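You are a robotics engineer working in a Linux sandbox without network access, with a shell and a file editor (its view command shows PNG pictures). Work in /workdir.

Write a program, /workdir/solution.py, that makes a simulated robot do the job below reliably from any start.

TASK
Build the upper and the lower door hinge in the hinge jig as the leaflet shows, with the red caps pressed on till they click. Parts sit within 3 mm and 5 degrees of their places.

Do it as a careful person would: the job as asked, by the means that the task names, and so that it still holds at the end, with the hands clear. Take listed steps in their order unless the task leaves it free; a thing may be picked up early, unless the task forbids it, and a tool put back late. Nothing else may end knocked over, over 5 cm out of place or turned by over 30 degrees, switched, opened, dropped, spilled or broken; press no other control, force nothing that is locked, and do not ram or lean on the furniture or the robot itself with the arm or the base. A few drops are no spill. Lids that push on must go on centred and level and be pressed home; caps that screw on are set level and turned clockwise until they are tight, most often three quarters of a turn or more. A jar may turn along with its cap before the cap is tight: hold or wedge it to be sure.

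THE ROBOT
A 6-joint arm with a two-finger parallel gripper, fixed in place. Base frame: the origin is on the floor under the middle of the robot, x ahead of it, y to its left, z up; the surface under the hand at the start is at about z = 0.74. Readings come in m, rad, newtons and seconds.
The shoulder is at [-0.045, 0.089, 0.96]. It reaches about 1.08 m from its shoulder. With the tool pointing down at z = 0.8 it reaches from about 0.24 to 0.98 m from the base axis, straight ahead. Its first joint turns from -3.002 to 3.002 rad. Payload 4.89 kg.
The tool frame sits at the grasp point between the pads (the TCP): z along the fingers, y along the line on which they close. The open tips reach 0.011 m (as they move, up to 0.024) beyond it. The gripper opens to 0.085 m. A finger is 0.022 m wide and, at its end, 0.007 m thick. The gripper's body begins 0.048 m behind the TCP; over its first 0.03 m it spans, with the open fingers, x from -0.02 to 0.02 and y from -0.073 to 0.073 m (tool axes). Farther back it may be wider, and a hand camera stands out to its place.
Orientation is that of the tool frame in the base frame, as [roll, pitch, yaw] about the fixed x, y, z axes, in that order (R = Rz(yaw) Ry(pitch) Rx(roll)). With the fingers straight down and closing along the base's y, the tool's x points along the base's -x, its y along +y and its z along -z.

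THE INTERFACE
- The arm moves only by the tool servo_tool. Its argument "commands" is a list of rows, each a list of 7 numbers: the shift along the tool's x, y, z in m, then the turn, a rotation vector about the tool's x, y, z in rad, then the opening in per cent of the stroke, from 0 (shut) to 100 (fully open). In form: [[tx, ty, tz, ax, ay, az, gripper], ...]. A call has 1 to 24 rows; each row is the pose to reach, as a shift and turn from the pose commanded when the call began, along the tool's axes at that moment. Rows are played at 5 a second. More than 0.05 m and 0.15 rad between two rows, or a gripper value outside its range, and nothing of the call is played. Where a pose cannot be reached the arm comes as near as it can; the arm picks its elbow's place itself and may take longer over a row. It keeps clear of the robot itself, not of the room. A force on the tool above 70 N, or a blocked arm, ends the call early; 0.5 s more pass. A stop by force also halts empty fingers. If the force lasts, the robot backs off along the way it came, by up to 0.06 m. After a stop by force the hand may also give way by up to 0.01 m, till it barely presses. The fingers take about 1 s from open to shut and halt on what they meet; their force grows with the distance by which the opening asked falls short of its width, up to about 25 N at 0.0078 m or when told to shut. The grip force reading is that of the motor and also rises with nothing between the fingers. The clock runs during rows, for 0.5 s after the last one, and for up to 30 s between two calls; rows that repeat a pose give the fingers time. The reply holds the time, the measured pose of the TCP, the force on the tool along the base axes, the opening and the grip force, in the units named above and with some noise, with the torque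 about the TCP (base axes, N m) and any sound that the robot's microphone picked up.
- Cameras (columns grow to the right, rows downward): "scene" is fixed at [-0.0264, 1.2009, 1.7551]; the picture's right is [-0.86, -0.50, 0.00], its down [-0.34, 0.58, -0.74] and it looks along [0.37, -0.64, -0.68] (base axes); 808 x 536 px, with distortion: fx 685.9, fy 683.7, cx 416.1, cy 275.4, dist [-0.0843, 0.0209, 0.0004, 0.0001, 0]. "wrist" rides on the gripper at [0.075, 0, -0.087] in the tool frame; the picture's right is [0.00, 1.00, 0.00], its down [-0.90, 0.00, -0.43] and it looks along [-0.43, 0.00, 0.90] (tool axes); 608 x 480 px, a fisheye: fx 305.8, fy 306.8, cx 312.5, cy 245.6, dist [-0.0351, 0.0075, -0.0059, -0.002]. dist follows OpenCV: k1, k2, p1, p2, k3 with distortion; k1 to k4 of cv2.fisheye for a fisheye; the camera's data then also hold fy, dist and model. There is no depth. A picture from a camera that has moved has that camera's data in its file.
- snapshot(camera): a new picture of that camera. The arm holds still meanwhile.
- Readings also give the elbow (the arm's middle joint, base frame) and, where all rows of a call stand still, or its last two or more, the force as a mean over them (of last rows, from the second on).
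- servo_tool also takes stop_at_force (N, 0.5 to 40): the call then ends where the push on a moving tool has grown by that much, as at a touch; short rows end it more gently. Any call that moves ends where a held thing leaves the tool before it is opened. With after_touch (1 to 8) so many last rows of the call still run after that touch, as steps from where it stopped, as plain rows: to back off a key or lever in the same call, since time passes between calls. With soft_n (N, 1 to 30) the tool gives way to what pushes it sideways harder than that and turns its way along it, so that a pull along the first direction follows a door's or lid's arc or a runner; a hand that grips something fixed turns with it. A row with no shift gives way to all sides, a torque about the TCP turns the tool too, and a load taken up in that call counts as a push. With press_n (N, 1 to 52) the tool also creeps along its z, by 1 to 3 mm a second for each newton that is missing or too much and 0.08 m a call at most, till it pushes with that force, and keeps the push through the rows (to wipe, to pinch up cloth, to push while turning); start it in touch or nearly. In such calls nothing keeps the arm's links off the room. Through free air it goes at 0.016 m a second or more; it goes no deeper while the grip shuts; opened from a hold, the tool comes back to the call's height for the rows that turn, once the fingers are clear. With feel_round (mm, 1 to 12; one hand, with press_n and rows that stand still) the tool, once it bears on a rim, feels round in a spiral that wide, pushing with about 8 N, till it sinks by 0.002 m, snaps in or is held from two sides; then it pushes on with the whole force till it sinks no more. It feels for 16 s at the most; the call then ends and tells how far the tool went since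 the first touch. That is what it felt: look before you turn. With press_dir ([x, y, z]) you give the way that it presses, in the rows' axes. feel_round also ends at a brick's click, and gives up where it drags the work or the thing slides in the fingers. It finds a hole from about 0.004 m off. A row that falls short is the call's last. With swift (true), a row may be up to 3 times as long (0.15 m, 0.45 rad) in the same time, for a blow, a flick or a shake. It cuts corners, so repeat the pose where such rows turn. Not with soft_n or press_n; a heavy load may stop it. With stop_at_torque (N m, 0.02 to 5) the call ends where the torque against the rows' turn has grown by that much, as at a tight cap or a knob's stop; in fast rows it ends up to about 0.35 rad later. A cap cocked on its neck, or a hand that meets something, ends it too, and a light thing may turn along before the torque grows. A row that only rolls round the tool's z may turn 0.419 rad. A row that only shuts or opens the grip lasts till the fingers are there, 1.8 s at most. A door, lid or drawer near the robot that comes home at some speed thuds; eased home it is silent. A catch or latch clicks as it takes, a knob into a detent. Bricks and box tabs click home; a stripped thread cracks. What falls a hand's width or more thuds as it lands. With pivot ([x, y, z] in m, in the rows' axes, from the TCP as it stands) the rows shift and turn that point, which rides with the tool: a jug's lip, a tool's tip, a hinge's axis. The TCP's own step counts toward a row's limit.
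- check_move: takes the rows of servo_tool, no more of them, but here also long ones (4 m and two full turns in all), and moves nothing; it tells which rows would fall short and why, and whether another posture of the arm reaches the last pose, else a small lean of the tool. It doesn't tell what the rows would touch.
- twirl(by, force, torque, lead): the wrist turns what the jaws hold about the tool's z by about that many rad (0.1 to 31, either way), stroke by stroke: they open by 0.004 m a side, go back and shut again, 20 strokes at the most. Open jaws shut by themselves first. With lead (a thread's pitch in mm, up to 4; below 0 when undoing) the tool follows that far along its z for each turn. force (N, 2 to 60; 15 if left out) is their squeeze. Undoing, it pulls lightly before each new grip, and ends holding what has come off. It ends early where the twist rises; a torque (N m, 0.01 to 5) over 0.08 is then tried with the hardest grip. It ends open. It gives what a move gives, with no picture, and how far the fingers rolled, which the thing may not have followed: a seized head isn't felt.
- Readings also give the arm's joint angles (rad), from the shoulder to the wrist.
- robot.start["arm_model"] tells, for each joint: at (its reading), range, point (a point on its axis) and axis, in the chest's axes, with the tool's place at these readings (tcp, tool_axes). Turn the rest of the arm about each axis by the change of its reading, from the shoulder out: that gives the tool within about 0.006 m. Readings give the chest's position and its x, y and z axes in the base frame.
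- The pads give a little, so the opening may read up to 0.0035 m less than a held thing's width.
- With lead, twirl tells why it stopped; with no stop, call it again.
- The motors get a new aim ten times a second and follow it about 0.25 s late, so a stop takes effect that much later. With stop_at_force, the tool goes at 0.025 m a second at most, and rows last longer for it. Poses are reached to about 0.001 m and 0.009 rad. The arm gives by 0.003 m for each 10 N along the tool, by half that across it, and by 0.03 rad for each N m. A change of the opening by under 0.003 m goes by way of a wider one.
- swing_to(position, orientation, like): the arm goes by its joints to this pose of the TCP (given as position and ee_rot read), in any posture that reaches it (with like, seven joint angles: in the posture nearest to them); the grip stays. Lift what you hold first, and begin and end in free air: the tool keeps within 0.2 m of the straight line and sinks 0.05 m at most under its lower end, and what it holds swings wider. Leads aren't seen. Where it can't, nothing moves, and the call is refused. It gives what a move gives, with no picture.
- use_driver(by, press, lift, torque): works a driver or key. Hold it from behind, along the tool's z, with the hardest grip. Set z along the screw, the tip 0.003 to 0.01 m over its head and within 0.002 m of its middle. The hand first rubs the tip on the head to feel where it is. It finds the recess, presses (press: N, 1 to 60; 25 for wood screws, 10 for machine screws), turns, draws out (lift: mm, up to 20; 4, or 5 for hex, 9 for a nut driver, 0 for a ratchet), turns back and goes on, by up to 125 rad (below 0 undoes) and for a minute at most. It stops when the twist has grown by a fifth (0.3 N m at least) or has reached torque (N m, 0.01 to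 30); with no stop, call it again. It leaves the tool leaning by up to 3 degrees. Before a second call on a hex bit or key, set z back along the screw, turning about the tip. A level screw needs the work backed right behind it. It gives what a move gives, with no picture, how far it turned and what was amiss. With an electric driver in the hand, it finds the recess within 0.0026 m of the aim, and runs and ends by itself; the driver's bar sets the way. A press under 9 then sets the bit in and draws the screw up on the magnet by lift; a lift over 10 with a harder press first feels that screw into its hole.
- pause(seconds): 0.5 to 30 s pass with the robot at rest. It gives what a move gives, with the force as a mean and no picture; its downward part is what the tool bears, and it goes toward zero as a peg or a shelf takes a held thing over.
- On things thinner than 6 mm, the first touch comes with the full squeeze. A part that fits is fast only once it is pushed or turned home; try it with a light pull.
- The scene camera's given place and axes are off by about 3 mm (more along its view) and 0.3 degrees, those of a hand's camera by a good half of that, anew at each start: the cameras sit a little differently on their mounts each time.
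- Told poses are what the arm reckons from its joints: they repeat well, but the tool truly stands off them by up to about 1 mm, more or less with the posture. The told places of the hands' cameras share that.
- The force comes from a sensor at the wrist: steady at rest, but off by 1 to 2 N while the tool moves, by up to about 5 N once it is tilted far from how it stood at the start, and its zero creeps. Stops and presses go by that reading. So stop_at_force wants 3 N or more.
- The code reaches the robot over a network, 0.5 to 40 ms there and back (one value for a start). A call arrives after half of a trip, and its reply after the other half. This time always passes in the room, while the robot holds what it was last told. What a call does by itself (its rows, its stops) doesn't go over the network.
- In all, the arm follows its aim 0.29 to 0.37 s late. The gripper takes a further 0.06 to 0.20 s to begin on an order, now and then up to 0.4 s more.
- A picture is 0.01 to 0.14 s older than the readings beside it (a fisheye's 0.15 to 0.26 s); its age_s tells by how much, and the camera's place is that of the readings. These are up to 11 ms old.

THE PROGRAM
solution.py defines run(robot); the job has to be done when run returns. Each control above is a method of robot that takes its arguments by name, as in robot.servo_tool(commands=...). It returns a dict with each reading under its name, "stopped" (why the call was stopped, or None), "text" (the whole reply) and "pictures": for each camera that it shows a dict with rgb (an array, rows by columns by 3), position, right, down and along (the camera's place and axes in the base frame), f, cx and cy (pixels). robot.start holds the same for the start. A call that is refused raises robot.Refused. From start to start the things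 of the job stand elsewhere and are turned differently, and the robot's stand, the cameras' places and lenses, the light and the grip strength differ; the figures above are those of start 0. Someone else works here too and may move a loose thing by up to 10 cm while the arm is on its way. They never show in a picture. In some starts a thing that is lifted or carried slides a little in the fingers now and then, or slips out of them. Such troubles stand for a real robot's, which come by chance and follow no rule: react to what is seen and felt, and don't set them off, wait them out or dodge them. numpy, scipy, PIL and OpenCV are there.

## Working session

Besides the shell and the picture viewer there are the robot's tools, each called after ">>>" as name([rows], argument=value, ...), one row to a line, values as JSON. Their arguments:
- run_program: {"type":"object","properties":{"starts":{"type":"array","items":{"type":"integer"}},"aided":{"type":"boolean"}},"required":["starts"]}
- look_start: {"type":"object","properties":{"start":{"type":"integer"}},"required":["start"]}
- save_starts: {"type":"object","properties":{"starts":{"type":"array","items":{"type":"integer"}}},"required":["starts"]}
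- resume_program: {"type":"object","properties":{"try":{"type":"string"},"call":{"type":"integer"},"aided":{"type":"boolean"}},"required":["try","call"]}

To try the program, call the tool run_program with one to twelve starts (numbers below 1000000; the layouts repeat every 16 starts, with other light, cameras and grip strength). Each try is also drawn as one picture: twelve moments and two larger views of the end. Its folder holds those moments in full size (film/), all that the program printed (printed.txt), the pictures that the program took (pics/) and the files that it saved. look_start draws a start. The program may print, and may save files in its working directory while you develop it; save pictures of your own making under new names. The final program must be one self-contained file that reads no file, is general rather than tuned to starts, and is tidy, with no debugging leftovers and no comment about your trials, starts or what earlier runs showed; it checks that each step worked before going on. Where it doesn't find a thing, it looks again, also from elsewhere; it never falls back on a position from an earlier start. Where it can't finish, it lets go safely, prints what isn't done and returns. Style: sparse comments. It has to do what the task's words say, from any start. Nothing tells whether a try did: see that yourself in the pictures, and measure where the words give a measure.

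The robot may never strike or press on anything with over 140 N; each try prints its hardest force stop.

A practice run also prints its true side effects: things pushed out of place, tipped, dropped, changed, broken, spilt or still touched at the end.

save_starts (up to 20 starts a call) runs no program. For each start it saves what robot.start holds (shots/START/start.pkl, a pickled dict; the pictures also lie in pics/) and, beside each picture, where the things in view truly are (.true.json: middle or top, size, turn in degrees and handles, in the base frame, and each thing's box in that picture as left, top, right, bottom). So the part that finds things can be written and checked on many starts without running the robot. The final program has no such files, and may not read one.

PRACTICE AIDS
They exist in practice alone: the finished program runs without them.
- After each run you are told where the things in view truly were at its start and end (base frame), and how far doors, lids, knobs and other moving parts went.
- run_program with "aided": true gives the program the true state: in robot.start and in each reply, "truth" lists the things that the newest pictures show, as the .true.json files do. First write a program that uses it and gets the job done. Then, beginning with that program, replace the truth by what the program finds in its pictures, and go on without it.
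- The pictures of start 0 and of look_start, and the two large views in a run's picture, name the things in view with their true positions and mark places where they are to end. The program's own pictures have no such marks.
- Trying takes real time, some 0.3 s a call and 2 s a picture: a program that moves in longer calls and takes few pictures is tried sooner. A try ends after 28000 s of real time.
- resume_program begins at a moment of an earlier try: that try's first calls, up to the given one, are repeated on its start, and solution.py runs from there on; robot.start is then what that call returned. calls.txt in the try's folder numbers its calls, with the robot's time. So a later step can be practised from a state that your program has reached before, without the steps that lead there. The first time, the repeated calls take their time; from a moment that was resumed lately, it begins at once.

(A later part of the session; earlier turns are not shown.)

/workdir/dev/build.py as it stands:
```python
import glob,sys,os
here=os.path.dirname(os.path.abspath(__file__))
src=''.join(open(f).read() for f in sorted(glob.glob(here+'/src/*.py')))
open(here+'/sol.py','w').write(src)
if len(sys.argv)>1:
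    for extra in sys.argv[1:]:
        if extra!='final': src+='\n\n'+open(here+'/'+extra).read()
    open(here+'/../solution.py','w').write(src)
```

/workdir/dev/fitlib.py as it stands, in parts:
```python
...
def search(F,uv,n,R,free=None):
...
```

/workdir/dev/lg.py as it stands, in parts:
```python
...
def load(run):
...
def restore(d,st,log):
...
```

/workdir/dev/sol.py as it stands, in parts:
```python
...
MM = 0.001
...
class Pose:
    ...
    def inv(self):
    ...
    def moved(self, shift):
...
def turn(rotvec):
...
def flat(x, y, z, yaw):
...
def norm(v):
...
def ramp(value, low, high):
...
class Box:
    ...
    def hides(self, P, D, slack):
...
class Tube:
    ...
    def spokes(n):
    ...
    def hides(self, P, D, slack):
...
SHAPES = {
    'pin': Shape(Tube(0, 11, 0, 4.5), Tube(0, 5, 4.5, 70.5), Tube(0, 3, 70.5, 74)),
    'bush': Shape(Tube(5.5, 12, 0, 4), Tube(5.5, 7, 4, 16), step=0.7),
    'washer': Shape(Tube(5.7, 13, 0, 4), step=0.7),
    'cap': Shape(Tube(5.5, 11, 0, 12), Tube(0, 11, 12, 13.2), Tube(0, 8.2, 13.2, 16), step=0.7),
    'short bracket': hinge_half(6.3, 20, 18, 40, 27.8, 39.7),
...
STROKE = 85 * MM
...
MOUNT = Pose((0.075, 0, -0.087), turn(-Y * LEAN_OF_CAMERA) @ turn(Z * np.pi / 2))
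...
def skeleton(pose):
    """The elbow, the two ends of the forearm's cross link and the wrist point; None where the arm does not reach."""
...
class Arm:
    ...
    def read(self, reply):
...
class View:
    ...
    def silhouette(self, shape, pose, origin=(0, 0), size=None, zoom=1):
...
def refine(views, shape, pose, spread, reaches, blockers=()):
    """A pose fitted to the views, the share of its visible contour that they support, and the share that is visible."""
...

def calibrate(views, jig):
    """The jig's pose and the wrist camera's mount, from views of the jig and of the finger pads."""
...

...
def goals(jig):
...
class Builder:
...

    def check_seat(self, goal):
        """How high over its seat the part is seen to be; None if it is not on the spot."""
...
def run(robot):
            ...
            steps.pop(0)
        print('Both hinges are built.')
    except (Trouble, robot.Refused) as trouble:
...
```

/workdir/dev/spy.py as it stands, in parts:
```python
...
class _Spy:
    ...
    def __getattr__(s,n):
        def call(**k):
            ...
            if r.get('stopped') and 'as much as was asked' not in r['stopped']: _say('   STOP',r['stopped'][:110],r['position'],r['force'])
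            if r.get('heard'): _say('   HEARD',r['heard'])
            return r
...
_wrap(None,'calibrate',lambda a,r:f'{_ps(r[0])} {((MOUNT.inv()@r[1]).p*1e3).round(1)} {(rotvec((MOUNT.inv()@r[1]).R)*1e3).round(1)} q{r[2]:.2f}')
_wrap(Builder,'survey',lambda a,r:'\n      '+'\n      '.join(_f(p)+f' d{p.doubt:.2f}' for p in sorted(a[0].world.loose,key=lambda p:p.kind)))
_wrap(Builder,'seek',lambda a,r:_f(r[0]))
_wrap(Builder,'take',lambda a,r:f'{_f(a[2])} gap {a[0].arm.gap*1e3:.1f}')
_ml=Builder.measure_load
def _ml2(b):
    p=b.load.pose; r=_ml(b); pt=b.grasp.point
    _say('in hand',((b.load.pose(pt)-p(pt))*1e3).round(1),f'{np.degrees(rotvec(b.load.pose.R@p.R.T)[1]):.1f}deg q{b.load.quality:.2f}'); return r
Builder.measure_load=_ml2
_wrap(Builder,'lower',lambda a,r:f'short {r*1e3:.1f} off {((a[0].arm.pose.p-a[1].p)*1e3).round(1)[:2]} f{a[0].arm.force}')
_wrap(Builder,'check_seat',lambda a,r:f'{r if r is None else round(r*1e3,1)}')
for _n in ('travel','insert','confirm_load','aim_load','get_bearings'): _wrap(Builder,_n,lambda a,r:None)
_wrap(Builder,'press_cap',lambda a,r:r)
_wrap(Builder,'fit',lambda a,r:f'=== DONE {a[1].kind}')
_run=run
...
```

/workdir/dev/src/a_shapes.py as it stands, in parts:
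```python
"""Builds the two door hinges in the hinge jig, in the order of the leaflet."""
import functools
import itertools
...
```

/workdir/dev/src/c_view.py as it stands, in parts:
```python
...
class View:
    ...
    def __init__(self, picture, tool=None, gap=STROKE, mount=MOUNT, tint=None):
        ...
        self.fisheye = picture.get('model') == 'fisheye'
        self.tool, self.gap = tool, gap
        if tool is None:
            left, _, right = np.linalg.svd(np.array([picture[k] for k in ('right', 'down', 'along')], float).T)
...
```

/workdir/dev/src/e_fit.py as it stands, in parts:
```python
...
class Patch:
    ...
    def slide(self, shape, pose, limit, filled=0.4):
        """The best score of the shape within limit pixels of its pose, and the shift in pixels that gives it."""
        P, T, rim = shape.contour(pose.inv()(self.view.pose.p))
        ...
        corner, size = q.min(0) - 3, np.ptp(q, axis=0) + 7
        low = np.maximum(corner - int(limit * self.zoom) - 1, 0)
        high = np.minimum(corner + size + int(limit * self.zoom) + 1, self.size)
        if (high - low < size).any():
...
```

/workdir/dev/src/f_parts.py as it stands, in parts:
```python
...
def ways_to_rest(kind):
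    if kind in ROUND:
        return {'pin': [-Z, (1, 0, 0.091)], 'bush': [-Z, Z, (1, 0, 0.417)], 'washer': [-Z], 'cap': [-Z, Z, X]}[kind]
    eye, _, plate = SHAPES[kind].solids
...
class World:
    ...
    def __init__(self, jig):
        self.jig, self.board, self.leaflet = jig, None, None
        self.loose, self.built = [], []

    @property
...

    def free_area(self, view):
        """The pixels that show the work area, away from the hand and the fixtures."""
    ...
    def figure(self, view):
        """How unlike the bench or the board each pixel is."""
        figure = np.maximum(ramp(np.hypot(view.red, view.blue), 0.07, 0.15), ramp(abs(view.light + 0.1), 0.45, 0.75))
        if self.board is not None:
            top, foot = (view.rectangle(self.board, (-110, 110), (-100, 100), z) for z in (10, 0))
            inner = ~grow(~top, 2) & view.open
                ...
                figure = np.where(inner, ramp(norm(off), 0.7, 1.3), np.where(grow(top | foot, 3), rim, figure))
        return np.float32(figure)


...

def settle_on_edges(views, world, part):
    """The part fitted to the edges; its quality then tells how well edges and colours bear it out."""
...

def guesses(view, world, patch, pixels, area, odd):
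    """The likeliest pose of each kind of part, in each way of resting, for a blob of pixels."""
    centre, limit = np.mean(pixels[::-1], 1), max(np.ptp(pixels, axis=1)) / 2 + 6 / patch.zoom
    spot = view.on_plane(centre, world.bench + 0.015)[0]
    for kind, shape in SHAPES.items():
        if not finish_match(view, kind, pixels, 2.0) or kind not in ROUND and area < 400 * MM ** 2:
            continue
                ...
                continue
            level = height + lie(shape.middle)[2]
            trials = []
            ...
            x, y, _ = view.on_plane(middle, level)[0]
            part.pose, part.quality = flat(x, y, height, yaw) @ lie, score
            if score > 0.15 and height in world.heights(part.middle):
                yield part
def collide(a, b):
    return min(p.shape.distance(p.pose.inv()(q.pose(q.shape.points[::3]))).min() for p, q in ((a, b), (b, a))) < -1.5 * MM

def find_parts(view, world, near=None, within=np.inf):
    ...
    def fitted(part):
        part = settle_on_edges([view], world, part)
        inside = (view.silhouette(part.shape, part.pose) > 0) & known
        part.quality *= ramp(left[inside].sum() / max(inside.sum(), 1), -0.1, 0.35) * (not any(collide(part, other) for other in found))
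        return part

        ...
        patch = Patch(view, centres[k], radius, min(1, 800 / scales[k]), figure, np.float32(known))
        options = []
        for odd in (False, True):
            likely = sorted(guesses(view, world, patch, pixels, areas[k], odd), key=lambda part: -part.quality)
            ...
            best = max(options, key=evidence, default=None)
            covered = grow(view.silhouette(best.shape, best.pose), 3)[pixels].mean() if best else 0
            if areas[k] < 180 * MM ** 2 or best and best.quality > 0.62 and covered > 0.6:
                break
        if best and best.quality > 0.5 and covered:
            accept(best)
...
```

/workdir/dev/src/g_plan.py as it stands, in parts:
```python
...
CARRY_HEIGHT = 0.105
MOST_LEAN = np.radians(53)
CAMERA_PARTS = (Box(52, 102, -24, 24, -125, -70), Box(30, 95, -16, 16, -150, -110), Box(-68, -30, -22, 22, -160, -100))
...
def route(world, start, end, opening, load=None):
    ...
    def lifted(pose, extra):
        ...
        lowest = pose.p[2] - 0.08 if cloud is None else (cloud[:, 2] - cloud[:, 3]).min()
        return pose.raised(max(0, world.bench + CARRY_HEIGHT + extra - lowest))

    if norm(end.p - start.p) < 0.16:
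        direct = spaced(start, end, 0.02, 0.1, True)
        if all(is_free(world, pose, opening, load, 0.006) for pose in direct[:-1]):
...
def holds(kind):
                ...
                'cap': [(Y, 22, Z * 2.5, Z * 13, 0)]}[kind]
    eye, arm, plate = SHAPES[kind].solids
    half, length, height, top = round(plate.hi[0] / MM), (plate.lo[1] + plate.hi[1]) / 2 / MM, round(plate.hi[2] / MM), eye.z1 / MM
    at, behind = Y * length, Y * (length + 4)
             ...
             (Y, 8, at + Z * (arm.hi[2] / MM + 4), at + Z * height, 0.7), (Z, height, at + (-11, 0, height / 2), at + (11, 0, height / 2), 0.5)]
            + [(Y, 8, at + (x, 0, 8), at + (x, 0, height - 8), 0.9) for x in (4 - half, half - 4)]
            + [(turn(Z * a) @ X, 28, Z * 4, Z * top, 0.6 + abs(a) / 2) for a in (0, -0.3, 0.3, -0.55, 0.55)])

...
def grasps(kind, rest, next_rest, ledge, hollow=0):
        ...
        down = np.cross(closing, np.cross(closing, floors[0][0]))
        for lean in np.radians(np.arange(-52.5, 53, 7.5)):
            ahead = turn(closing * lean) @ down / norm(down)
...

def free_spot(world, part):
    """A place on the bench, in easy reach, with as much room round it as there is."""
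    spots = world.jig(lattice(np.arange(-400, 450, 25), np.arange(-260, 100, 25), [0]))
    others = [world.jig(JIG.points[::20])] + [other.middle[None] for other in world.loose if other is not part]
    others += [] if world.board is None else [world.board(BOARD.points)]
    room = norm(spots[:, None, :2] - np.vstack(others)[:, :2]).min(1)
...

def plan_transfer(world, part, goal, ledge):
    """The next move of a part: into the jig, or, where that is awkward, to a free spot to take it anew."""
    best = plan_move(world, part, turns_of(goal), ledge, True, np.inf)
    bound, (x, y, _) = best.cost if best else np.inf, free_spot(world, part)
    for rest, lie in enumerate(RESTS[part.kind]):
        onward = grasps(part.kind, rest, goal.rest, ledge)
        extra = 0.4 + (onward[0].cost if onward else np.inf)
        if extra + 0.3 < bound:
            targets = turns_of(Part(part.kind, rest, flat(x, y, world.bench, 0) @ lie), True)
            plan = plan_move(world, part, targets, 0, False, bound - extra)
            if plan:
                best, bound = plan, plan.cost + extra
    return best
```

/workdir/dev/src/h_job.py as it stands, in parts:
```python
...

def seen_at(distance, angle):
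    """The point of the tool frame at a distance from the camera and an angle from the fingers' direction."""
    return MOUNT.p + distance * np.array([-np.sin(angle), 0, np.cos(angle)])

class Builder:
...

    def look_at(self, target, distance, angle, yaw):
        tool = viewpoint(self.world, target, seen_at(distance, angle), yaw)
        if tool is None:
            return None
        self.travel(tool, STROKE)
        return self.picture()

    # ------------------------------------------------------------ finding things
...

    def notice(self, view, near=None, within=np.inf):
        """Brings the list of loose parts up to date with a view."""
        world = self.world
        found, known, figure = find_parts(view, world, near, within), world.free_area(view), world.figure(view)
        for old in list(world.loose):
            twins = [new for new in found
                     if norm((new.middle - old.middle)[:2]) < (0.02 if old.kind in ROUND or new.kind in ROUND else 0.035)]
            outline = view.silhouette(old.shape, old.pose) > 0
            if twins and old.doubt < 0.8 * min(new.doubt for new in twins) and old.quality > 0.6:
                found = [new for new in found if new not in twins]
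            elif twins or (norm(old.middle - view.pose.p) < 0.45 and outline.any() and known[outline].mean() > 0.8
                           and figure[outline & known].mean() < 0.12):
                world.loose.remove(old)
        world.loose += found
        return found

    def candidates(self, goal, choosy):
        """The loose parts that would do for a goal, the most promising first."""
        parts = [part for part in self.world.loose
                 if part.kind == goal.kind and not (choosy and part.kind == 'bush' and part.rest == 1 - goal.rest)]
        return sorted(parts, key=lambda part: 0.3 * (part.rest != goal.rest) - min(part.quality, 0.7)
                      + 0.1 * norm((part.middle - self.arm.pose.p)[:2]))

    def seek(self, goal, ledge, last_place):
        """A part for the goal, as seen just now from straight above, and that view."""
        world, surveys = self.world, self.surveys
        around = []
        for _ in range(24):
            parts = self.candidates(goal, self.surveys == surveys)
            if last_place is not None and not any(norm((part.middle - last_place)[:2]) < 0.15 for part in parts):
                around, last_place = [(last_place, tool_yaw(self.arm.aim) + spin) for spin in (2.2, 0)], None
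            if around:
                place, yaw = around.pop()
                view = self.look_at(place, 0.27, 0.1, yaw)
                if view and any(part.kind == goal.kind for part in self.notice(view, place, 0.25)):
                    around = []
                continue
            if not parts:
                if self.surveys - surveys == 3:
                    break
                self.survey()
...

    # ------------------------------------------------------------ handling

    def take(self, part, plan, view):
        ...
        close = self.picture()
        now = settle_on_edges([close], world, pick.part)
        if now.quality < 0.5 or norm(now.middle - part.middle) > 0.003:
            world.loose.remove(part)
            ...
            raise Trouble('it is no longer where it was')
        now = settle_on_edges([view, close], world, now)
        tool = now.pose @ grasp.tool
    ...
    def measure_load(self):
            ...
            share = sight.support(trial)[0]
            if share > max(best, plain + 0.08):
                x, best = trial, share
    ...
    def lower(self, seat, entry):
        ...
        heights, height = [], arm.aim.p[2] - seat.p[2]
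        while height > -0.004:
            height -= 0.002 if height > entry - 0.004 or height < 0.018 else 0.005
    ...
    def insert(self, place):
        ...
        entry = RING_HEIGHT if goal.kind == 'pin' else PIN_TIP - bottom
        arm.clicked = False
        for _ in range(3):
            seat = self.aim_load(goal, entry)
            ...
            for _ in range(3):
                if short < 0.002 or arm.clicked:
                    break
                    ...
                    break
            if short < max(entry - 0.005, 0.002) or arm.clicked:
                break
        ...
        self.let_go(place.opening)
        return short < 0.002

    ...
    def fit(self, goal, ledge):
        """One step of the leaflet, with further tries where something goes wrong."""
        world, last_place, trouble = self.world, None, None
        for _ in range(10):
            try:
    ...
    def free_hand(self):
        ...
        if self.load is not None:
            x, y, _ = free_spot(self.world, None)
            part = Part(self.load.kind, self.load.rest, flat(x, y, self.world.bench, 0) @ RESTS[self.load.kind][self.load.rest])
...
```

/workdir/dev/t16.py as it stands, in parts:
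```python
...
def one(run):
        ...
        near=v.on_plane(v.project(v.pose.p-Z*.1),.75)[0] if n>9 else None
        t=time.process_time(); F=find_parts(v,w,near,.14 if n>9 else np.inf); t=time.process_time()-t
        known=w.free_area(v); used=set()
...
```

View /workdir/tmp/a.png

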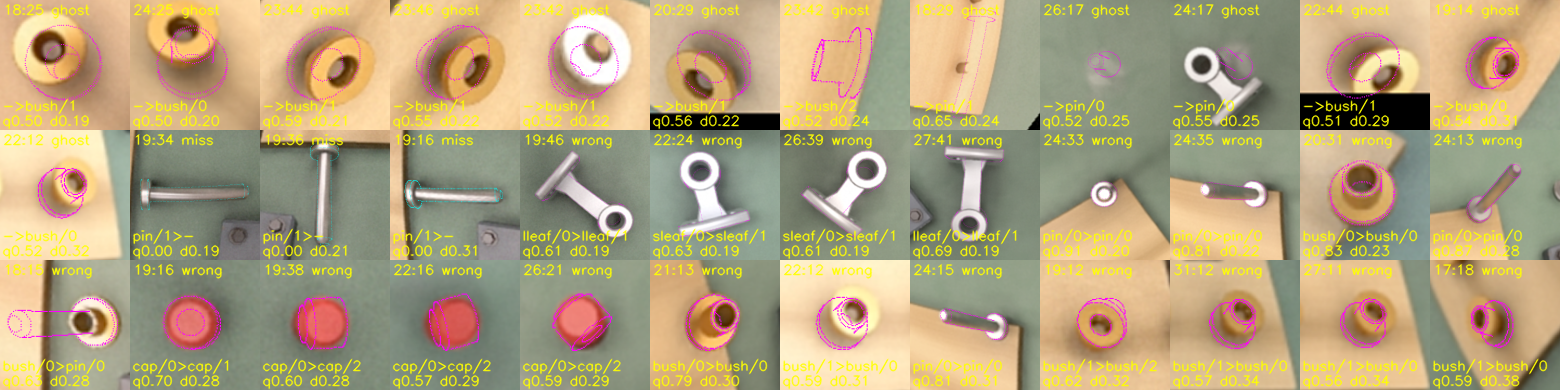

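```bash
cd /workdir/dev; cat > t18.py <<'E'
from t17 import *
import sol
ims=[]
for a in sys.argv[1:]:
    r,c,k=a.split(':'); v,w,T=get(r,int(c)); p=min([p for p in T if k in p.kind],key=lambda p:norm(p.middle-v.pose.p))
    opts=[]; o=sol.settle_on_edges
    def spy(*a,**k): r=o(*a,**k); opts.append((a[2].quality,r)); return r
    sol.settle_on_edges=spy; find_parts(v,w,p.middle,.02); sol.settle_on_edges=o
    print(a,[f'{x.kind}/{x.rest} s{s:.2f} q{x.quality:.2f}' for s,x in opts])
    f=o([v],w,p); m=v.silhouette(f.shape,f.pose)>0
    print('  from truth',f'q{f.quality:.2f} col{colour_support(v,f):.2f}',((f.middle-p.middle)*1e3).round(1),np.r_[np.percentile(v.red[m],70),np.percentile(v.blue[m],30),np.percentile(v.light[m],(15,85))].round(2))
    cr=int(306*p.shape.radius/norm(p.middle-v.pose.p))+6
    ims.append(overlay(v,[(f.shape,f.pose,(255,0,255))],cr,190/cr))
save('a.png',sheet(ims,4))
E
python t18.py 19:34:pin 19:36:pin 19:38:cap 22:16:cap 22:24:leaf 26:39:leaf 18:37:bracket 31:12:bush
```

```text
19:34:pin ['washer/0 s0.25 q0.28', 'bush/1 s0.24 q0.15', 'long leaf/0 s0.23 q0.27', 'pin/0 s0.23 q0.35', 'pin/1 s0.61 q0.41', 'bush/2 s0.39 q0.19', 'long leaf/4 s0.27 q0.28', 'long leaf/3 s0.27 q0.25']
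  from truth q0.54 col1.00 [ 1.6 -0.1 -1.4] [ 0.23  0.03 -0.26  0.43]
19:36:pin ['pin/0 s0.31 q0.34', 'washer/0 s0.25 q0.22', 'bush/0 s0.23 q0.21', 'bush/1 s0.16 q0.24', 'pin/1 s0.65 q0.42', 'bush/2 s0.38 q0.19', 'short leaf/4 s0.27 q0.28', 'short leaf/3 s0.24 q0.31']
  from truth q0.51 col1.00 [ 1.2 -1.3 -0. ] [ 0.19  0.03 -0.36  0.63]
19:38:cap ['cap/0 s0.88 q0.54', 'cap/1 s0.85 q0.53', 'cap/2 s0.69 q0.60']
  from truth q0.54 col1.00 [ 0.3 -0.1 -0. ] [ 1.16 -0.   -0.75 -0.38]
22:16:cap ['cap/0 s0.87 q0.52', 'cap/1 s0.82 q0.45', 'cap/2 s0.69 q0.57']
  from truth q0.52 col1.00 [-0.1 -0.3 -0. ] [ 1.3  -0.03 -0.83 -0.57]
22:24:leaf ['short leaf/0 s0.69 q0.55', 'washer/0 s0.65 q0.11', 'bush/1 s0.65 q0.11', 'bush/0 s0.59 q0.12', 'short leaf/1 s0.70 q0.63', 'short leaf/3 s0.56 q0.47', 'short leaf/4 s0.55 q0.53', 'bush/2 s0.48 q0.19']
  from truth q0.58 col1.00 [ 0.3 -0.1 -0.5] [ 0.16  0.13 -0.07  0.7 ]
26:39:leaf ['short leaf/0 s0.67 q0.56', 'washer/0 s0.64 q0.12', 'bush/1 s0.64 q0.11', 'bush/0 s0.57 q0.11', 'short leaf/1 s0.70 q0.61', 'short leaf/3 s0.56 q0.44', 'short leaf/4 s0.52 q0.50', 'bush/2 s0.48 q0.19']
  from truth q0.55 col1.00 [-0.2 -0.4 -0.3] [ 0.14  0.16 -0.1   0.85]
18:37:bracket ['bush/1 s0.68 q0.17', 'long bracket/0 s0.68 q0.75', 'long leaf/0 s0.66 q0.21', 'bush/0 s0.59 q0.18', 'bush/1 s0.34 q0.15', 'washer/0 s0.32 q0.16', 'bush/0 s0.31 q0.13', 'pin/0 s0.30 q0.38', 'bush/2 s0.32 q0.15', 'long bracket/2 s0.22 q0.00', 'short leaf/4 s0.22 q0.00', 'long bracket/1 s0.21 q0.00']
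  from truth q0.78 col1.00 [-0.3  0.2 -0.1] [ 0.2   0.12 -0.87 -0.11]
31:12:bush ['bush/0 s0.74 q0.58', 'bush/1 s0.74 q0.50', 'bush/1 s0.73 q0.41', 'bush/2 s0.62 q0.56']
  from truth q0.59 col1.00 [-0.9 -0.6 -0.1] [ 0.49 -0.62 -0.5   0.27]
```

View /workdir/tmp/a.png

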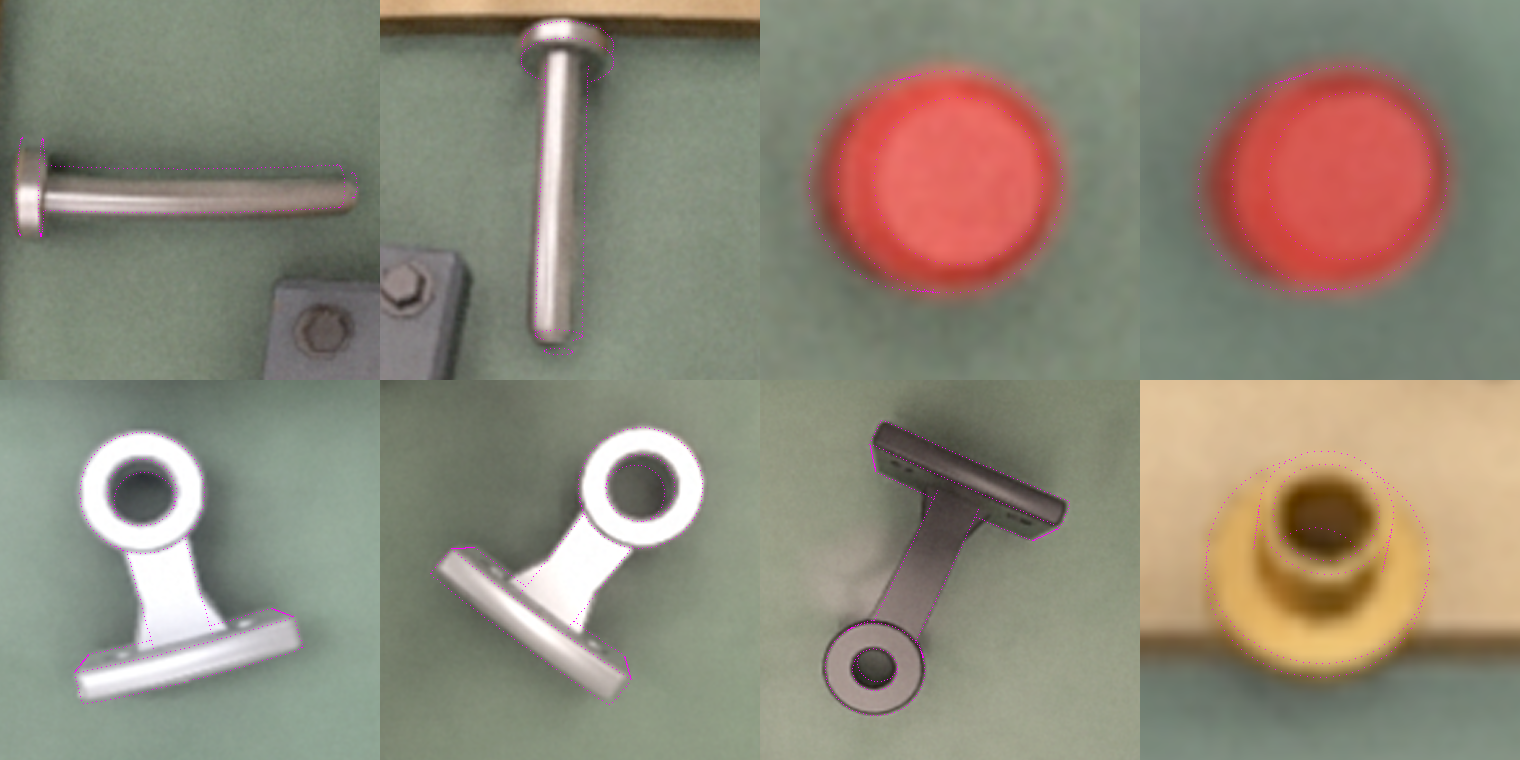

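```bash
cd /workdir/dev; python - <<'E'
s=open('src/c_view.py').read()
s=s.replace("self.tool, self.gap = tool, gap\n","self.tool, self.gap, self.figure = tool, gap, None\n")
open('src/c_view.py','w').write(s)
s=open('src/f_parts.py').read()
s=s.replace('''        """How unlike the bench or the board each pixel is."""
''','''        """How unlike the bench or the board each pixel is."""
        if view.figure is not None:
            return view.figure
''').replace("        return np.float32(figure)\n","        view.figure = np.float32(figure)\n        return view.figure\n")
s=s.replace("        self.loose, self.built = [], []\n","        self.loose, self.built, self.views = [], [], []\n")
s=s.replace('''    def free_area(self, view):''','''    def witnesses(self, view, spot):
        """Up to two earlier views that show a spot from other sides."""
        chosen = [view]
        for other in sorted(self.views, key=lambda other: norm(other.pose.p - spot)):
            ways = [(v.pose.p - spot) / norm(v.pose.p - spot) for v in chosen + [other]]
            if (len(chosen) < 3 and norm(other.pose.p - spot) < SIGHT and max(way @ ways[-1] for way in ways[:-1]) < 0.96
                    and other.within(other.project(spot + Tube.spokes(4) * 0.01)).all()
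                    and not any(shape.hides(pose.inv()(spot[None]), pose.inv()(other.pose.p))[0] for shape, pose in self.tall_things())):
                chosen.append(other)
        return chosen[1:]

    def free_area(self, view):''')
old=s[s.index("def settle_on_edges("):s.index("def guesses(")]
s=s.replace(old,'''def region_support(view, world, part):
    """How well the part's silhouette stands out from the bench."""
    inside, figure = view.silhouette(part.shape, part.pose) > 0, world.figure(view)
    ring = grow(inside, 4) & ~grow(inside, 1) & view.open
    inside &= view.open
    return figure[inside].mean() - 0.6 * figure[ring].mean() if inside.any() and ring.any() else 0.0


def settle_on_edges(views, world, part, freedom=1.0):
    """The part fitted to the edges; its quality then tells how well edges, silhouette and colours bear it out."""
    tilt = 0.002 if part.rest == UPRIGHT or part.spins else 0.05
    spread = np.array([0.004, 0.004, 0.4 * MM, tilt, tilt, 1e-4 if part.spins else 0.1]) * freedom ** 3
    distance = min(norm(view.pose.p - part.middle) for view in views)
    reaches = np.maximum(np.array([3, 2, 1.4, 1]) * freedom * views[0].focal[0] * MM / distance, 2)
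    pose, share, seen = refine(views, part.shape, part.pose, spread, reaches, world.tall_things()[2:])
    part = Part(part.kind, part.rest, pose, doubt=distance / max(seen, 0.1) ** 2)
    colour, region = np.mean([(colour_support(view, part), region_support(view, world, part)) for view in views], 0)
    part.quality = (0.65 * share + 0.35 * region) * (0.35 + 0.65 * colour) * min(1, 0.6 + seen / 2)
    return part


def evidence(part, world, witnesses):
    """What speaks for one reading of a blob. Earlier views count, but little where the part may since have been moved."""
    backing = [max(settle_on_edges([view], world, part, 0.4).quality, part.quality - 0.4) for view in witnesses]
    return (np.mean([part.quality, np.mean(backing or part.quality)]) - 0.33 - 0.05 * part.odd) * part.shape.radius ** 0.7


''')
old=s[s.index("        options = []\n"):s.index("            covered = grow(")]
s=s.replace(old,'''        options, witnesses = [], world.witnesses(view, spots[k])
        for odd in (False, True):
            likely = sorted(guesses(view, world, patch, pixels, areas[k], odd), key=lambda part: -part.quality)
            options += [(evidence(part, world, witnesses), part) for part in map(fitted, likely[:5]) if part.quality > 0.52]
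            _, best = max(options, key=lambda option: option[0], default=(0, None))
''')
s=s.replace("best and best.quality > 0.62 and covered > 0.6:","covered > 0.6 and best.quality > 0.72:").replace("        if best and best.quality > 0.5 and covered:","        if covered:")
s=s.replace("ramp(left[inside].sum() / max(inside.sum(), 1), -0.1, 0.35)","ramp(left[inside].sum() / max(inside.sum(), 1), 0, 0.35)")
s=s.replace("not finish_match(view, kind, pixels, 2.0)","not finish_match(view, kind, pixels, 1.7)")
s=s.replace("            part.pose, part.quality = flat(x, y, height, yaw) @ lie, score\n","            part.pose, part.quality = flat(x, y, height, yaw) @ lie, score * (1 + finish_match(view, kind, pixels, 1.7)) / 2\n")
open('src/f_parts.py','w').write(s)
s=open('t16.py').read()
s=s.replace("        t=time.process_time(); F=","        w.views=[x[1] for x in D[:max(n,10)] if x[1] is not v]\n        t=time.process_time(); F=")
open('t16.py','w').write(s)
E
python build.py; time OMP_NUM_THREADS=1 python t16.py a
```

```text
survey {'ok': 410, 'wrong': 7, 'miss': 1, 'ghost': 3} time [2.  4.7 7.3] q ok [0.52 0.6  0.67 0.78]
over {'ok': 359, 'wrong': 5, 'miss': 1, 'ghost': 13} time [0.5 2.3 5.4] q ok [0.52 0.56 0.66 0.78]
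[((True, '', 'bush/0'), 7), ((True, '', 'bush/1'), 5), ((False, 'long leaf/0', 'short leaf/0'), 2), ((False, '', 'bush/0'), 2), ((True, 'washer/0', 'washer/0'), 1), ((True, '', 'pin/1'), 1), ((False, 'pin/1', None), 1), ((True, 'pin/1', None), 1), ((True, 'bush/0', 'bush/0'), 1), ((False, 'bush/1', 'bush/0'), 1), ((False, 'pin/0', 'pin/0'), 1), ((False, '', 'pin/0'), 1), ((False, 'cap/0', 'cap/1'), 1), ((True, 'pin/0', 'pin/0'), 1), ((False, 'long bracket/0', 'short bracket/4'), 1), ((False, 'washer/0', 'bush/1'), 1), ((True, 'bush/1', 'bush/2'), 1), ((True, 'bush/1', 'bush/0'), 1)]
21
real	2m50.838s
user	5m27.396s
sys	0m0.792s
```

View /workdir/tmp/a.png

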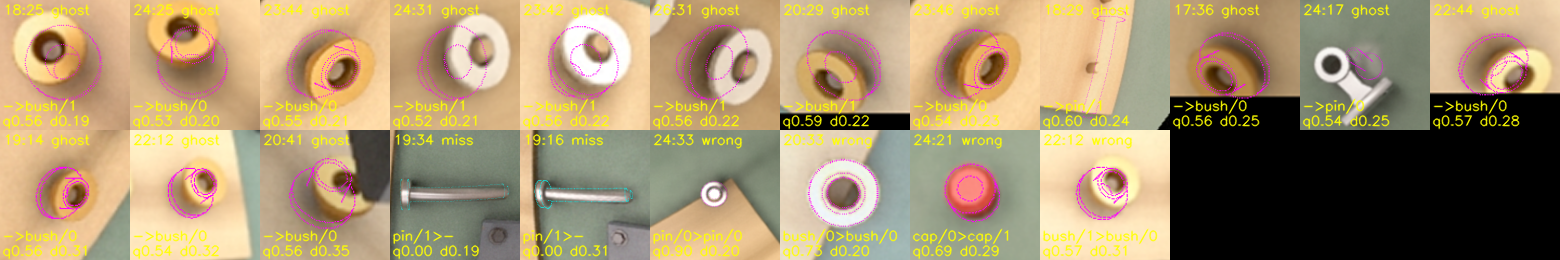

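```bash
cd /workdir/dev; python - <<'E'
s=open('src/f_parts.py').read()
old=s[s.index("            level = height + lie(shape.middle)[2]"):s.index("            if score > 0.15")]
s=s.replace(old,'''            level, middle, yaw = height + lie(shape.middle)[2], centre, 0
            for swings, reach in ((np.arange(0, 360, 20 if kind in ('bush', 'cap') else 12), limit), ((0, -4, 4), 8), ((0, -1.5, 1.5), 4)):
                x, y, _ = view.on_plane(middle, level)[0]
                trials = [(*patch.slide(shape, flat(x, y, height, angle) @ lie, reach), angle)
                          for angle in ([0] if part.spins else yaw + np.radians(swings))]
                score, shift, yaw = max(trials, key=lambda trial: trial[0])
                middle = middle + shift
            x, y, _ = view.on_plane(middle, level)[0]
            part.pose, part.quality = flat(x, y, height, yaw) @ lie, score * (1 + finish_match(view, kind, pixels, 1.7)) / 2
''')
s=s.replace("    centre, limit = np.mean(pixels[::-1], 1), max(np.ptp(pixels, axis=1)) / 2 + 6 / patch.zoom","    centre, limit = np.mean(pixels[::-1], 1), max(np.ptp(pixels, axis=1)) / 2 / patch.zoom ** -1 + 6".replace(" / patch.zoom ** -1"," * patch.zoom"))
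s=s.replace("return min(p.shape.distance(p.pose.inv()(q.pose(q.shape.points[::3]))).min() for p, q in ((a, b), (b, a))) < -1.5 * MM",
 "return min(p.shape.distance(p.pose.inv()(q.middle)) for p, q in ((a, b), (b, a))) < 6 * MM")
s=s.replace('''        part = settle_on_edges([view], world, part)
        inside = (view.silhouette(part.shape, part.pose) > 0) & known
        part.quality *= ramp(left[inside].sum() / max(inside.sum(), 1), 0, 0.35) * (not any(collide(part, other) for other in found))
''','''        part = settle_on_edges([view], world, part, 0.5 if part.kind == 'pin' and part.odd else 1)
        inside = (view.silhouette(part.shape, part.pose) > 0) & view.open
        fresh = ramp(left[inside].sum() / max(inside.sum(), 1), 0, 0.3 if part.kind == 'pin' and not part.odd else 0.55)
        part.quality *= fresh * (not any(collide(part, other) for other in found))
''')
open('src/f_parts.py','w').write(s)
s=open('src/e_fit.py').read()
s=s.replace("corner - int(limit * self.zoom) - 1","corner - int(limit)").replace("size + int(limit * self.zoom) + 1","size + int(limit)").replace("within limit pixels of its pose, and the shift in pixels that gives it","within limit cells of its pose, and the shift in pixels that gives it")
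open('src/e_fit.py','w').write(s)
s=open('src/g_plan.py').read()
s=s.replace('''for x in (4 - half, half - 4)]
            + [(turn(Z * a) @ X, 28, Z * 4, Z * top, 0.6 + abs(a) / 2) for a in (0, -0.3, 0.3, -0.55, 0.55)])''','''for x in (4 - half, half - 4)])''')
s=s.replace('''    eye, arm, plate = SHAPES[kind].solids
    half, length, height, top = round(plate.hi[0] / MM), (plate.lo[1] + plate.hi[1]) / 2 / MM, round(plate.hi[2] / MM), eye.z1 / MM''','''    _, arm, plate = SHAPES[kind].solids
    half, length, height = round(plate.hi[0] / MM), (plate.lo[1] + plate.hi[1]) / 2 / MM, round(plate.hi[2] / MM)''')
open('src/g_plan.py','w').write(s)
E
python build.py; time OMP_NUM_THREADS=1 python t16.py a; cat > t19.py <<'E'
from ds import *
d,log,views,start=load(6); v,w=restore(d,[s for s in views if s['call']==74][0],log)
goal,ledge=list(goals(w.jig))[2][1:]; p=[p for p in w.loose if p.kind=='short bracket' and p.middle[1]<-.15][0]
for g in grasps(p.kind,0,0,ledge,0.)[:14]:
    t=goal.pose@g.tool; pl=best_stance(w,[goal],g,lambda t:0,p); pk=best_stance(w,[p],g,lambda t:0,p)
    print(f'{g.cost:.2f} w{g.width*1e3:.0f}',ps(t),pl and round(pl.cost,2),pk and round(pk.cost,2),skeleton(p.pose@g.tool) is not None)
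pl=plan_transfer(w,p,goal,ledge); print(pl.into_jig,pl.cost,pl.grasp.width)
E
python t19.py
```

```text
survey {'ok': 407, 'wrong': 8, 'miss': 1, 'ghost': 1} time [1.8 4.  6.7] q ok [0.52 0.59 0.66 0.78]
over {'ok': 360, 'wrong': 5, 'miss': 0, 'ghost': 1} time [0.5 2.  4.7] q ok [0.52 0.58 0.66 0.78]
[((False, 'long leaf/0', 'short leaf/0'), 2), ((True, 'washer/0', 'washer/0'), 1), ((True, '', 'pin/1'), 1), ((False, 'pin/1', None), 1), ((True, 'bush/0', 'bush/0'), 1), ((False, 'bush/1', 'bush/0'), 1), ((False, 'pin/0', 'pin/0'), 1), ((False, 'long bracket/0', 'short bracket/0'), 1), ((False, '', 'pin/0'), 1), ((False, 'cap/0', 'cap/1'), 1), ((True, 'pin/0', 'pin/0'), 1), ((False, 'long bracket/0', 'short bracket/4'), 1), ((False, 'washer/0', 'bush/1'), 1), ((True, 'bush/1', 'bush/2'), 1), ((True, 'bush/1', 'bush/0'), 1)]
7
0.00 w56 (624.6,340.0,796.7) yaw -0.0 tilt 179.9 0.0 None True
0.00 w56 (624.6,340.0,796.7) yaw 180.0 tilt 179.9 0.0 None True
0.30 w56 (620.6,340.0,781.2) yaw -0.0 tilt 179.9 None None True
0.30 w56 (620.6,340.0,781.2) yaw 180.0 tilt 179.9 None None True
0.31 w56 (625.5,340.0,796.7) yaw 0.0 tilt 172.5 0.0 None True
0.31 w56 (623.6,340.0,796.7) yaw -0.0 tilt 172.5 0.0 None True
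0.31 w56 (625.5,340.0,796.7) yaw -180.0 tilt 172.5 0.0 None True
0.31 w56 (623.6,340.0,796.7) yaw 180.0 tilt 172.5 0.0 None True
0.49 w56 (626.5,340.0,796.5) yaw 0.0 tilt 165.0 None None True
0.49 w56 (622.6,340.0,796.5) yaw -0.0 tilt 165.0 0.0 None True
0.49 w56 (626.5,340.0,796.5) yaw -180.0 tilt 165.0 None None True
0.49 w56 (622.6,340.0,796.5) yaw 180.0 tilt 165.0 0.0 None False
0.61 w56 (617.7,340.0,782.7) yaw 0.0 tilt 172.5 None None True
0.61 w56 (623.4,340.0,782.7) yaw -0.0 tilt 172.5 None None True
False 0.9745516627462286 0.008
real	2m27.926s
user	4m46.826s
sys	0m0.667s
```

```bash
cd /workdir/dev; python - <<'E'
s=open('src/f_parts.py').read()
s=s.replace("'bush': [-Z, Z, (1, 0, 0.417)]","'bush': [-Z, Z, (1, 0, 0.417), (1, 0, 0.12)]")
open('src/f_parts.py','w').write(s)

s=open('src/g_plan.py').read()
s=s.replace("MOST_LEAN = np.radians(53)","MOST_LEAN = np.radians(61)").replace("np.arange(-52.5, 53, 7.5)","np.arange(-60, 61, 7.5)")
s=s.replace("        return pose.raised(max(0, world.bench + CARRY_HEIGHT + extra - lowest))","        return pose.raised(max(0, world.bench + CARRY_HEIGHT + sag + extra - lowest))")
s=s.replace('''    if norm(end.p - start.p) < 0.16:
        direct''','''    sag = 0 if load is None or load.kind in ROUND else 0.03
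    if norm(end.p - start.p) < 0.16:
        direct''')
old=s[s.index("def plan_transfer("):]
s=s.replace(old,'''def plan_transfer(world, part, goal, ledge):
    """The next move of a part: into the jig, or, where that is awkward, to a free spot to take it anew."""
    best = plan_move(world, part, turns_of(goal), ledge, True, np.inf)
    bound = best.cost if best else np.inf
    if bound < 1.2:
        return best
    others = copy.copy(world)
    others.loose = [other for other in world.loose if other is not part]
    spot = free_spot(others)
    for rest, lie in enumerate(RESTS[part.kind]):
        targets = turns_of(Part(part.kind, rest, flat(*spot[:2], world.bench, np.arctan2(spot[1], spot[0])) @ lie), True)
        for target in targets[::3 if not targets[0].spins else 24] * bool(grasps(part.kind, part.rest, rest, 0)):
            onward = plan_move(others, target, turns_of(goal), ledge, True, bound - 0.7)
            extra = 0.7 + (onward.cost if onward else 6 if norm((spot - part.middle)[:2]) > 0.03 or rest != part.rest else np.inf)
            plan = plan_move(world, part, turns_of(target), 0, False, bound - extra) if extra < bound else None
            if plan:
                best, bound = plan, plan.cost + extra
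    return best
''')
s=s.replace("def free_spot(world, part):","def free_spot(world):").replace("for other in world.loose if other is not part]\n    others +=","for other in world.loose]\n    others +=")
open('src/g_plan.py','w').write(s)
s=open('src/a_shapes.py').read().replace("import functools","import copy\nimport functools"); open('src/a_shapes.py','w').write(s)

s=open('src/h_job.py').read()
s=s.replace('''def seen_at(distance, angle):
    """The point of the tool frame at a distance from the camera and an angle from the fingers' direction."""
    return MOUNT.p + distance * np.array([-np.sin(angle), 0, np.cos(angle)])''','''def seen_at(distance, angle, aside):
    """The point of the tool frame at a distance from the camera, some way towards the fingers and aside."""
    return MOUNT.p + distance * turn((-aside, -angle, 0)) @ Z''')
s=s.replace('''    def look_at(self, target, distance, angle, yaw):
        tool = viewpoint(self.world, target, seen_at(distance, angle), yaw)
        if tool is None:
            return None
        self.travel(tool, STROKE)
        return self.picture()
''','''    def look_at(self, target, distance, angle, yaw, aside=0.0):
        tool = viewpoint(self.world, target, seen_at(distance, angle, aside), yaw)
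        if tool is None:
            return None
        self.travel(tool, STROKE)
        view = self.picture()
        self.world.views = self.world.views[-15:] + [view]
        return view
''')
old=s[s.index("    def notice(self"):s.index("    # ------------------------------------------------------------ handling")]
s=s.replace(old,'''    def notice(self, view, near=None, within=np.inf):
        """Brings the list of loose parts up to date with a view."""
        world = self.world
        found, known, figure = find_parts(view, world, near, within), world.free_area(view), world.figure(view)
        for old in list(world.loose):
            twins = [new for new in found if collide(new, old) or norm((new.middle - old.middle)[:2]) < 0.02]
            outline, distance = view.silhouette(old.shape, old.pose) > 0, norm(old.middle - view.pose.p)
            in_view = distance < SIGHT and view.within(view.project(old.pose(old.shape.hull)), known).mean() > 0.8
            searched = (near is None or norm((old.middle - near)[:2]) < within) and distance < 1.15 * old.doubt
            if twins and old.doubt < 0.8 * min(new.doubt for new in twins) and old.quality > 0.62:
                found = [new for new in found if new not in twins]
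            elif twins or in_view and (figure[outline].mean() < 0.12 or searched and old.quality < 0.7):
                world.loose.remove(old)
        world.loose += found
        return found

    def candidates(self, goal, choosy):
        """The loose parts that would do for a goal, the most promising first."""
        parts = [part for part in self.world.loose
                 if part.kind == goal.kind and not (choosy and part.kind == 'bush' and part.rest == 1 - goal.rest)]
        return sorted(parts, key=lambda part: 0.3 * (part.rest != goal.rest) - min(part.quality, 0.7)
                      + 0.1 * norm((part.middle - self.arm.pose.p)[:2]))

    def suspects(self, goal):
        """The parts seen only from afar that may have been taken for something else."""
        kinds = [part.kind for part in self.world.loose + self.world.built]
        return [part for part in self.world.loose if (part.kind in ROUND) == (goal.kind in ROUND) and part.doubt > 0.24
                and (part.quality < 0.62 or part.odd or kinds.count(part.kind) > {'bush': 4}.get(part.kind, 1 + (part.kind in ROUND)))]

    def seek(self, goal, ledge, last_place):
        """A part for the goal, as seen just now from close by, and that view."""
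        world, surveys, around = self.world, 0, []
        for attempt in range(30):
            parts = self.candidates(goal, not surveys)
            if last_place is not None and not any(norm((part.middle - last_place)[:2]) < 0.15 for part in parts):
                around, last_place = [(last_place, tool_yaw(self.arm.aim) + spin) for spin in (2.2, 0)], None
            if around:
                place, yaw = around.pop()
                view = self.look_at(place, 0.27, 0.1, yaw)
                if view and any(part.kind == goal.kind for part in self.notice(view, place, 0.25)):
                    around = []
                continue
            parts = parts or self.suspects(goal)
            if not parts:
                if surveys == 3:
                    break
                self.survey()
                surveys += 1
                continue
            part = parts[0]
            plan = plan_transfer(world, part, goal, ledge) if part.kind == goal.kind else None
            view = self.look_at(part.middle, 0.2, 0.05, tool_yaw(plan.pick.tool if plan else self.arm.aim), 0.35 * (-1) ** attempt)
            world.loose.remove(part)
            found = self.notice(view, part.middle, 0.15) if view else []
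            for new in self.candidates(goal, not surveys):
                if new in found and new.doubt < 0.26 and norm((new.middle - part.middle)[:2]) < 0.04:
                    return new, view
            last_place = part.middle if part.kind == goal.kind else None
        raise Trouble('it is nowhere to be seen')

''')
s=s.replace("free_spot(self.world, None)","free_spot(self.world)")
s=s.replace("        while height > -0.004:","        while height > -0.005:")
s=s.replace("        arm.clicked = False\n        for _ in range(3):","        tolerance = 0.0022 if goal.kind == 'pin' else 0.004\n        arm.clicked = False\n        for _ in range(3):")
s=s.replace("if short < 0.002 or arm.clicked:","if short < tolerance or arm.clicked:").replace("max(entry - 0.005, 0.002)","max(entry - 0.005, tolerance)").replace("return short < 0.002","return short < tolerance")
s=s.replace("if share > max(best, plain + 0.08):","if share > max(best, plain + 0.12):")
s=s.replace('''        now = settle_on_edges([close], world, pick.part)
        if now.quality < 0.5 or''','''        now = settle_on_edges([close], world, pick.part, 0.7)
        if now.quality < 0.45 or''').replace("now = settle_on_edges([view, close], world, now)","now = settle_on_edges([view, close], world, now, 0.6)")
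s=s.replace("        world, last_place, trouble = self.world, None, None\n        for _ in range(10):","        world, last_place, trouble = self.world, None, None\n        for _ in range(8):")
open('src/h_job.py','w').write(s)

s=open('spy.py').read()
s=s.replace('''_wrap(Builder,'survey',lambda a,r:'\\n      '+'\\n      '.join(_f(p)+f' d{p.doubt:.2f}' for p in sorted(a[0].world.loose,key=lambda p:p.kind)))''',
'''def _truth(): return [t for n,k,r in _LOG[::-1] if n=='snapshot' for t in [r.get('truth',[])]][0]
_KIND={'hinge pin':'pin','flanged bush':'bush','nylon washer':'washer','red locking cap':'cap'}
def _err(kind,pose):
    """true minus believed middle (base, mm), true tilt minus believed, yaw"""
    m=pose(SHAPES[kind].middle); T=[t for t in _truth() if _KIND.get(t['name'],t['name'].replace('hinge ',''))==kind]
    if not T: return ''
    t=min(T,key=lambda t:norm(t['centre']-m))
    return f" ERR {((t['centre']-m)*1e3).round(1)} tilt {t['tilt']-np.degrees(np.arccos(np.clip(pose.R[2,2],-1,1))):.0f}"+('' if kind in ROUND else f" yaw {np.degrees(wrap(np.radians(t['yaw'])-pose.yaw)):.0f}")
_wrap(Builder,'survey',lambda a,r:' '.join(f"{p.kind.replace(' ','')[:7]}/{p.rest}" for p in sorted(a[0].world.loose,key=lambda p:p.kind)))''')
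s=s.replace("_wrap(Builder,'seek',lambda a,r:_f(r[0]))","_wrap(Builder,'seek',lambda a,r:_f(r[0])+_err(r[0].kind,r[0].pose))")
s=s.replace("deg q{b.load.quality:.2f}'); return r","deg q{b.load.quality:.2f}'+_err(b.load.kind,b.arm.pose@b.load.pose)); return r")
s=s.replace("lambda a,r:f'{r if r is None else round(r*1e3,1)}')","lambda a,r:f'{r if r is None else round(r*1e3,1)}'+_err(a[1].kind,a[1].pose))")
s=s.replace("            if r.get('heard'): _say('   HEARD',r['heard'])","            for l in r['text'].splitlines():\n                if l.startswith('heard'): _say('   HEARD',l)")
open('spy.py','w').write(s)
E
python build.py spy.py; cat > t20.py <<'E'
from t10 import *
# flips: every kind from every rest at several yaws, start 0
W,_=world_of(0); G=list(goals(W.jig)); rng=np.random.default_rng(0)
for n in map(int,sys.argv[1:]):
    name,goal,ledge=G[n]; W.built=[g[1] for g in G[:n]]; base=[p for p in W.loose if p.middle[1]>.3]
    for rest,lie in enumerate(RESTS[goal.kind]):
        out=[]; t=time.time()
        for yaw in (0,2,4):
            p=Part(goal.kind,rest,flat(.47,.13,.74,yaw)@lie); o=''
            for k in range(4):
                W.loose=base+[p]; pl=plan_transfer(W,p,goal,ledge)
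                if pl is None: o+='X'; break
                o+=f"{'J' if pl.into_jig else pl.place.part.rest}({lean(pl.pick.tool)},{lean(pl.place.tool)},w{pl.grasp.width*1e3:.0f})"
                if pl.into_jig: break
                p=pl.place.part
            out.append(o)
        print(name[:12],rest,f'{time.time()-t:.0f}s',*out,sep='  ')
E
python t20.py 0 2 4 7 8 12
```

```text
pin of the u  0  0s  J(0,0,w10)  J(0,0,w10)  J(0,0,w10)
pin of the u  1  4s  J(45,50,w10)  J(45,50,w10)  1(0,0,w10)J(45,50,w10)
bracket of t  0  1s  J(0,0,w56)  J(0,0,w56)  J(0,0,w56)
bracket of t  1  98s  1(0,0,w56)X  1(0,0,w56)X  1(0,0,w56)X
bracket of t  2  4s  0(38,52,w56)J(0,0,w56)  2(0,0,w56)X  0(38,52,w56)J(0,0,w56)
bracket of t  3  31s  0(48,45,w8)J(0,0,w56)  0(48,45,w8)J(0,0,w56)  3(0,0,w40)0(48,45,w8)J(0,0,w56)
bracket of t  4  21s  0(35,60,w8)J(0,0,w56)  0(48,45,w8)J(0,0,w56)  0(48,45,w8)J(0,0,w56)
bush of the   0  0s  J(0,0,w14)  J(0,0,w14)  J(0,0,w14)
bush of the   1  8s  3(45,38,w24)J(45,52,w14)  3(45,38,w24)J(45,52,w14)  3(45,38,w24)J(45,52,w14)
bush of the   2  14s  3(15,1,w14)J(45,52,w14)  3(15,1,w14)J(45,52,w14)  3(15,1,w14)J(45,52,w14)
bush of the   3  4s  J(45,52,w14)  J(45,52,w14)  3(0,0,w14)J(45,52,w14)
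leaf of the   0  1s  J(0,0,w48)  J(0,0,w48)  J(0,0,w48)
leaf of the   1  24s  1(0,0,w48)3(46,46,w8)J(46,45,w8)  1(0,0,w48)3(46,46,w8)J(46,45,w8)  3(46,46,w8)J(46,45,w8)
leaf of the   2  9s  0(38,52,w48)J(0,0,w48)  2(0,0,w48)X  0(38,52,w48)J(0,0,w48)
leaf of the   3  9s  0(46,45,w8)J(0,0,w48)  J(46,45,w8)  3(0,0,w36)J(46,45,w8)
leaf of the   4  11s  4(0,0,w36)J(60,30,w8)  J(60,30,w8)  0(46,45,w8)J(0,0,w48)
top bush of   0  29s  0(0,0,w14)3(37,59,w14)1(45,38,w24)J(0,0,w24)  0(0,0,w14)3(37,59,w14)1(45,38,w24)J(0,0,w24)  0(0,0,w14)3(37,59,w14)1(45,38,w24)J(0,0,w24)
top bush of   1  0s  J(0,0,w24)  J(0,0,w24)  J(0,0,w24)
top bush of   2  1s  1(15,52,w24)J(0,0,w24)  1(37,30,w24)J(0,0,w24)  1(37,30,w24)J(0,0,w24)
top bush of   3  5s  3(0,0,w14)1(22,61,w24)J(0,0,w24)  1(45,38,w24)J(0,0,w24)  1(38,46,w24)J(0,0,w24)
cap of the u  0  0s  J(0,0,w22)  J(0,0,w22)  J(0,0,w22)
cap of the u  1  8s  2(60,30,w22)J(45,45,w22)  2(60,30,w22)J(45,45,w22)  2(60,30,w22)J(45,45,w22)
cap of the u  2  1s  J(38,52,w22)  J(45,45,w22)  J(30,60,w22)
```

```bash
cd /workdir/dev; cat > sm.py <<'E'
"""sm.py RUN : anomalies per start"""
import sys,glob,re
import numpy as np
for d in sorted(glob.glob(f'/workdir/runs/{int(sys.argv[1]):03d}_*'),key=lambda d:int(d.split('start')[-1])):
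    if len(sys.argv)>2 and d.split('start')[-1] not in sys.argv[2:]: continue
    L=[l.rstrip() for l in open(d+'/printed.txt') if l.strip()]
    print('##',d.split('/')[-1],sum('=== DONE' in l for l in L),'done',L[-1][:40]); n=0; kind=''; sv=0; out=[]
    for l in L:
        show=False
        m=re.search(r'ERR \[(.*?)\] tilt (-?\d+)(?: yaw (-?\d+))?',l); e=np.array(m[1].split(),float) if m else None
        bad=m and (abs(e[:2]).max()>1.9 or abs(e[2])>2.6 or abs(int(m[2]))>2 or m[3] and abs(int(m[3]))>2)
        if ' seek ' in l: kind=l.split('seek ')[1].split(' (')[0]; show=bad
        elif 'in hand' in l: x=re.search(r'hand \[(.*?)\] (\S+)deg q(\S+)',l); show=bad or abs(np.array(x[1].split(),float)).max()>1.5 or abs(float(x[2]))>2 or float(x[3])<.45
        elif 'lower short' in l: show=abs(float(l.split('short ')[1].split()[0]))>(3.5 if 'cap' not in kind else 6)
        elif 'check_seat' in l: v=l.split('check_seat ')[1].split()[0]; show=bad or v=='None' or abs(float(v))>2.5
        elif ' survey ' in l: sv+=1; show=sv>1; l=l[:20]
        elif ' take ' in l: show='SPOT' in l; l=l[:22]+' SPOT'
        elif 'DONE' in l: n+=1
        elif 'HEARD' in l: show='snap' not in l
        elif any(k in l for k in('find_','calibrate',' cpu ','Both hinges')): pass
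        else: show=True
        if show: out.append(f'  {n:2d} {kind[:9]:9s} '+re.sub(r'\s+',' ',l).replace('stopped in row','row')[:135])
    print('\n'.join(out[:int(__import__('os').environ.get('N',10))]))
E
```

```text
(no output)
```

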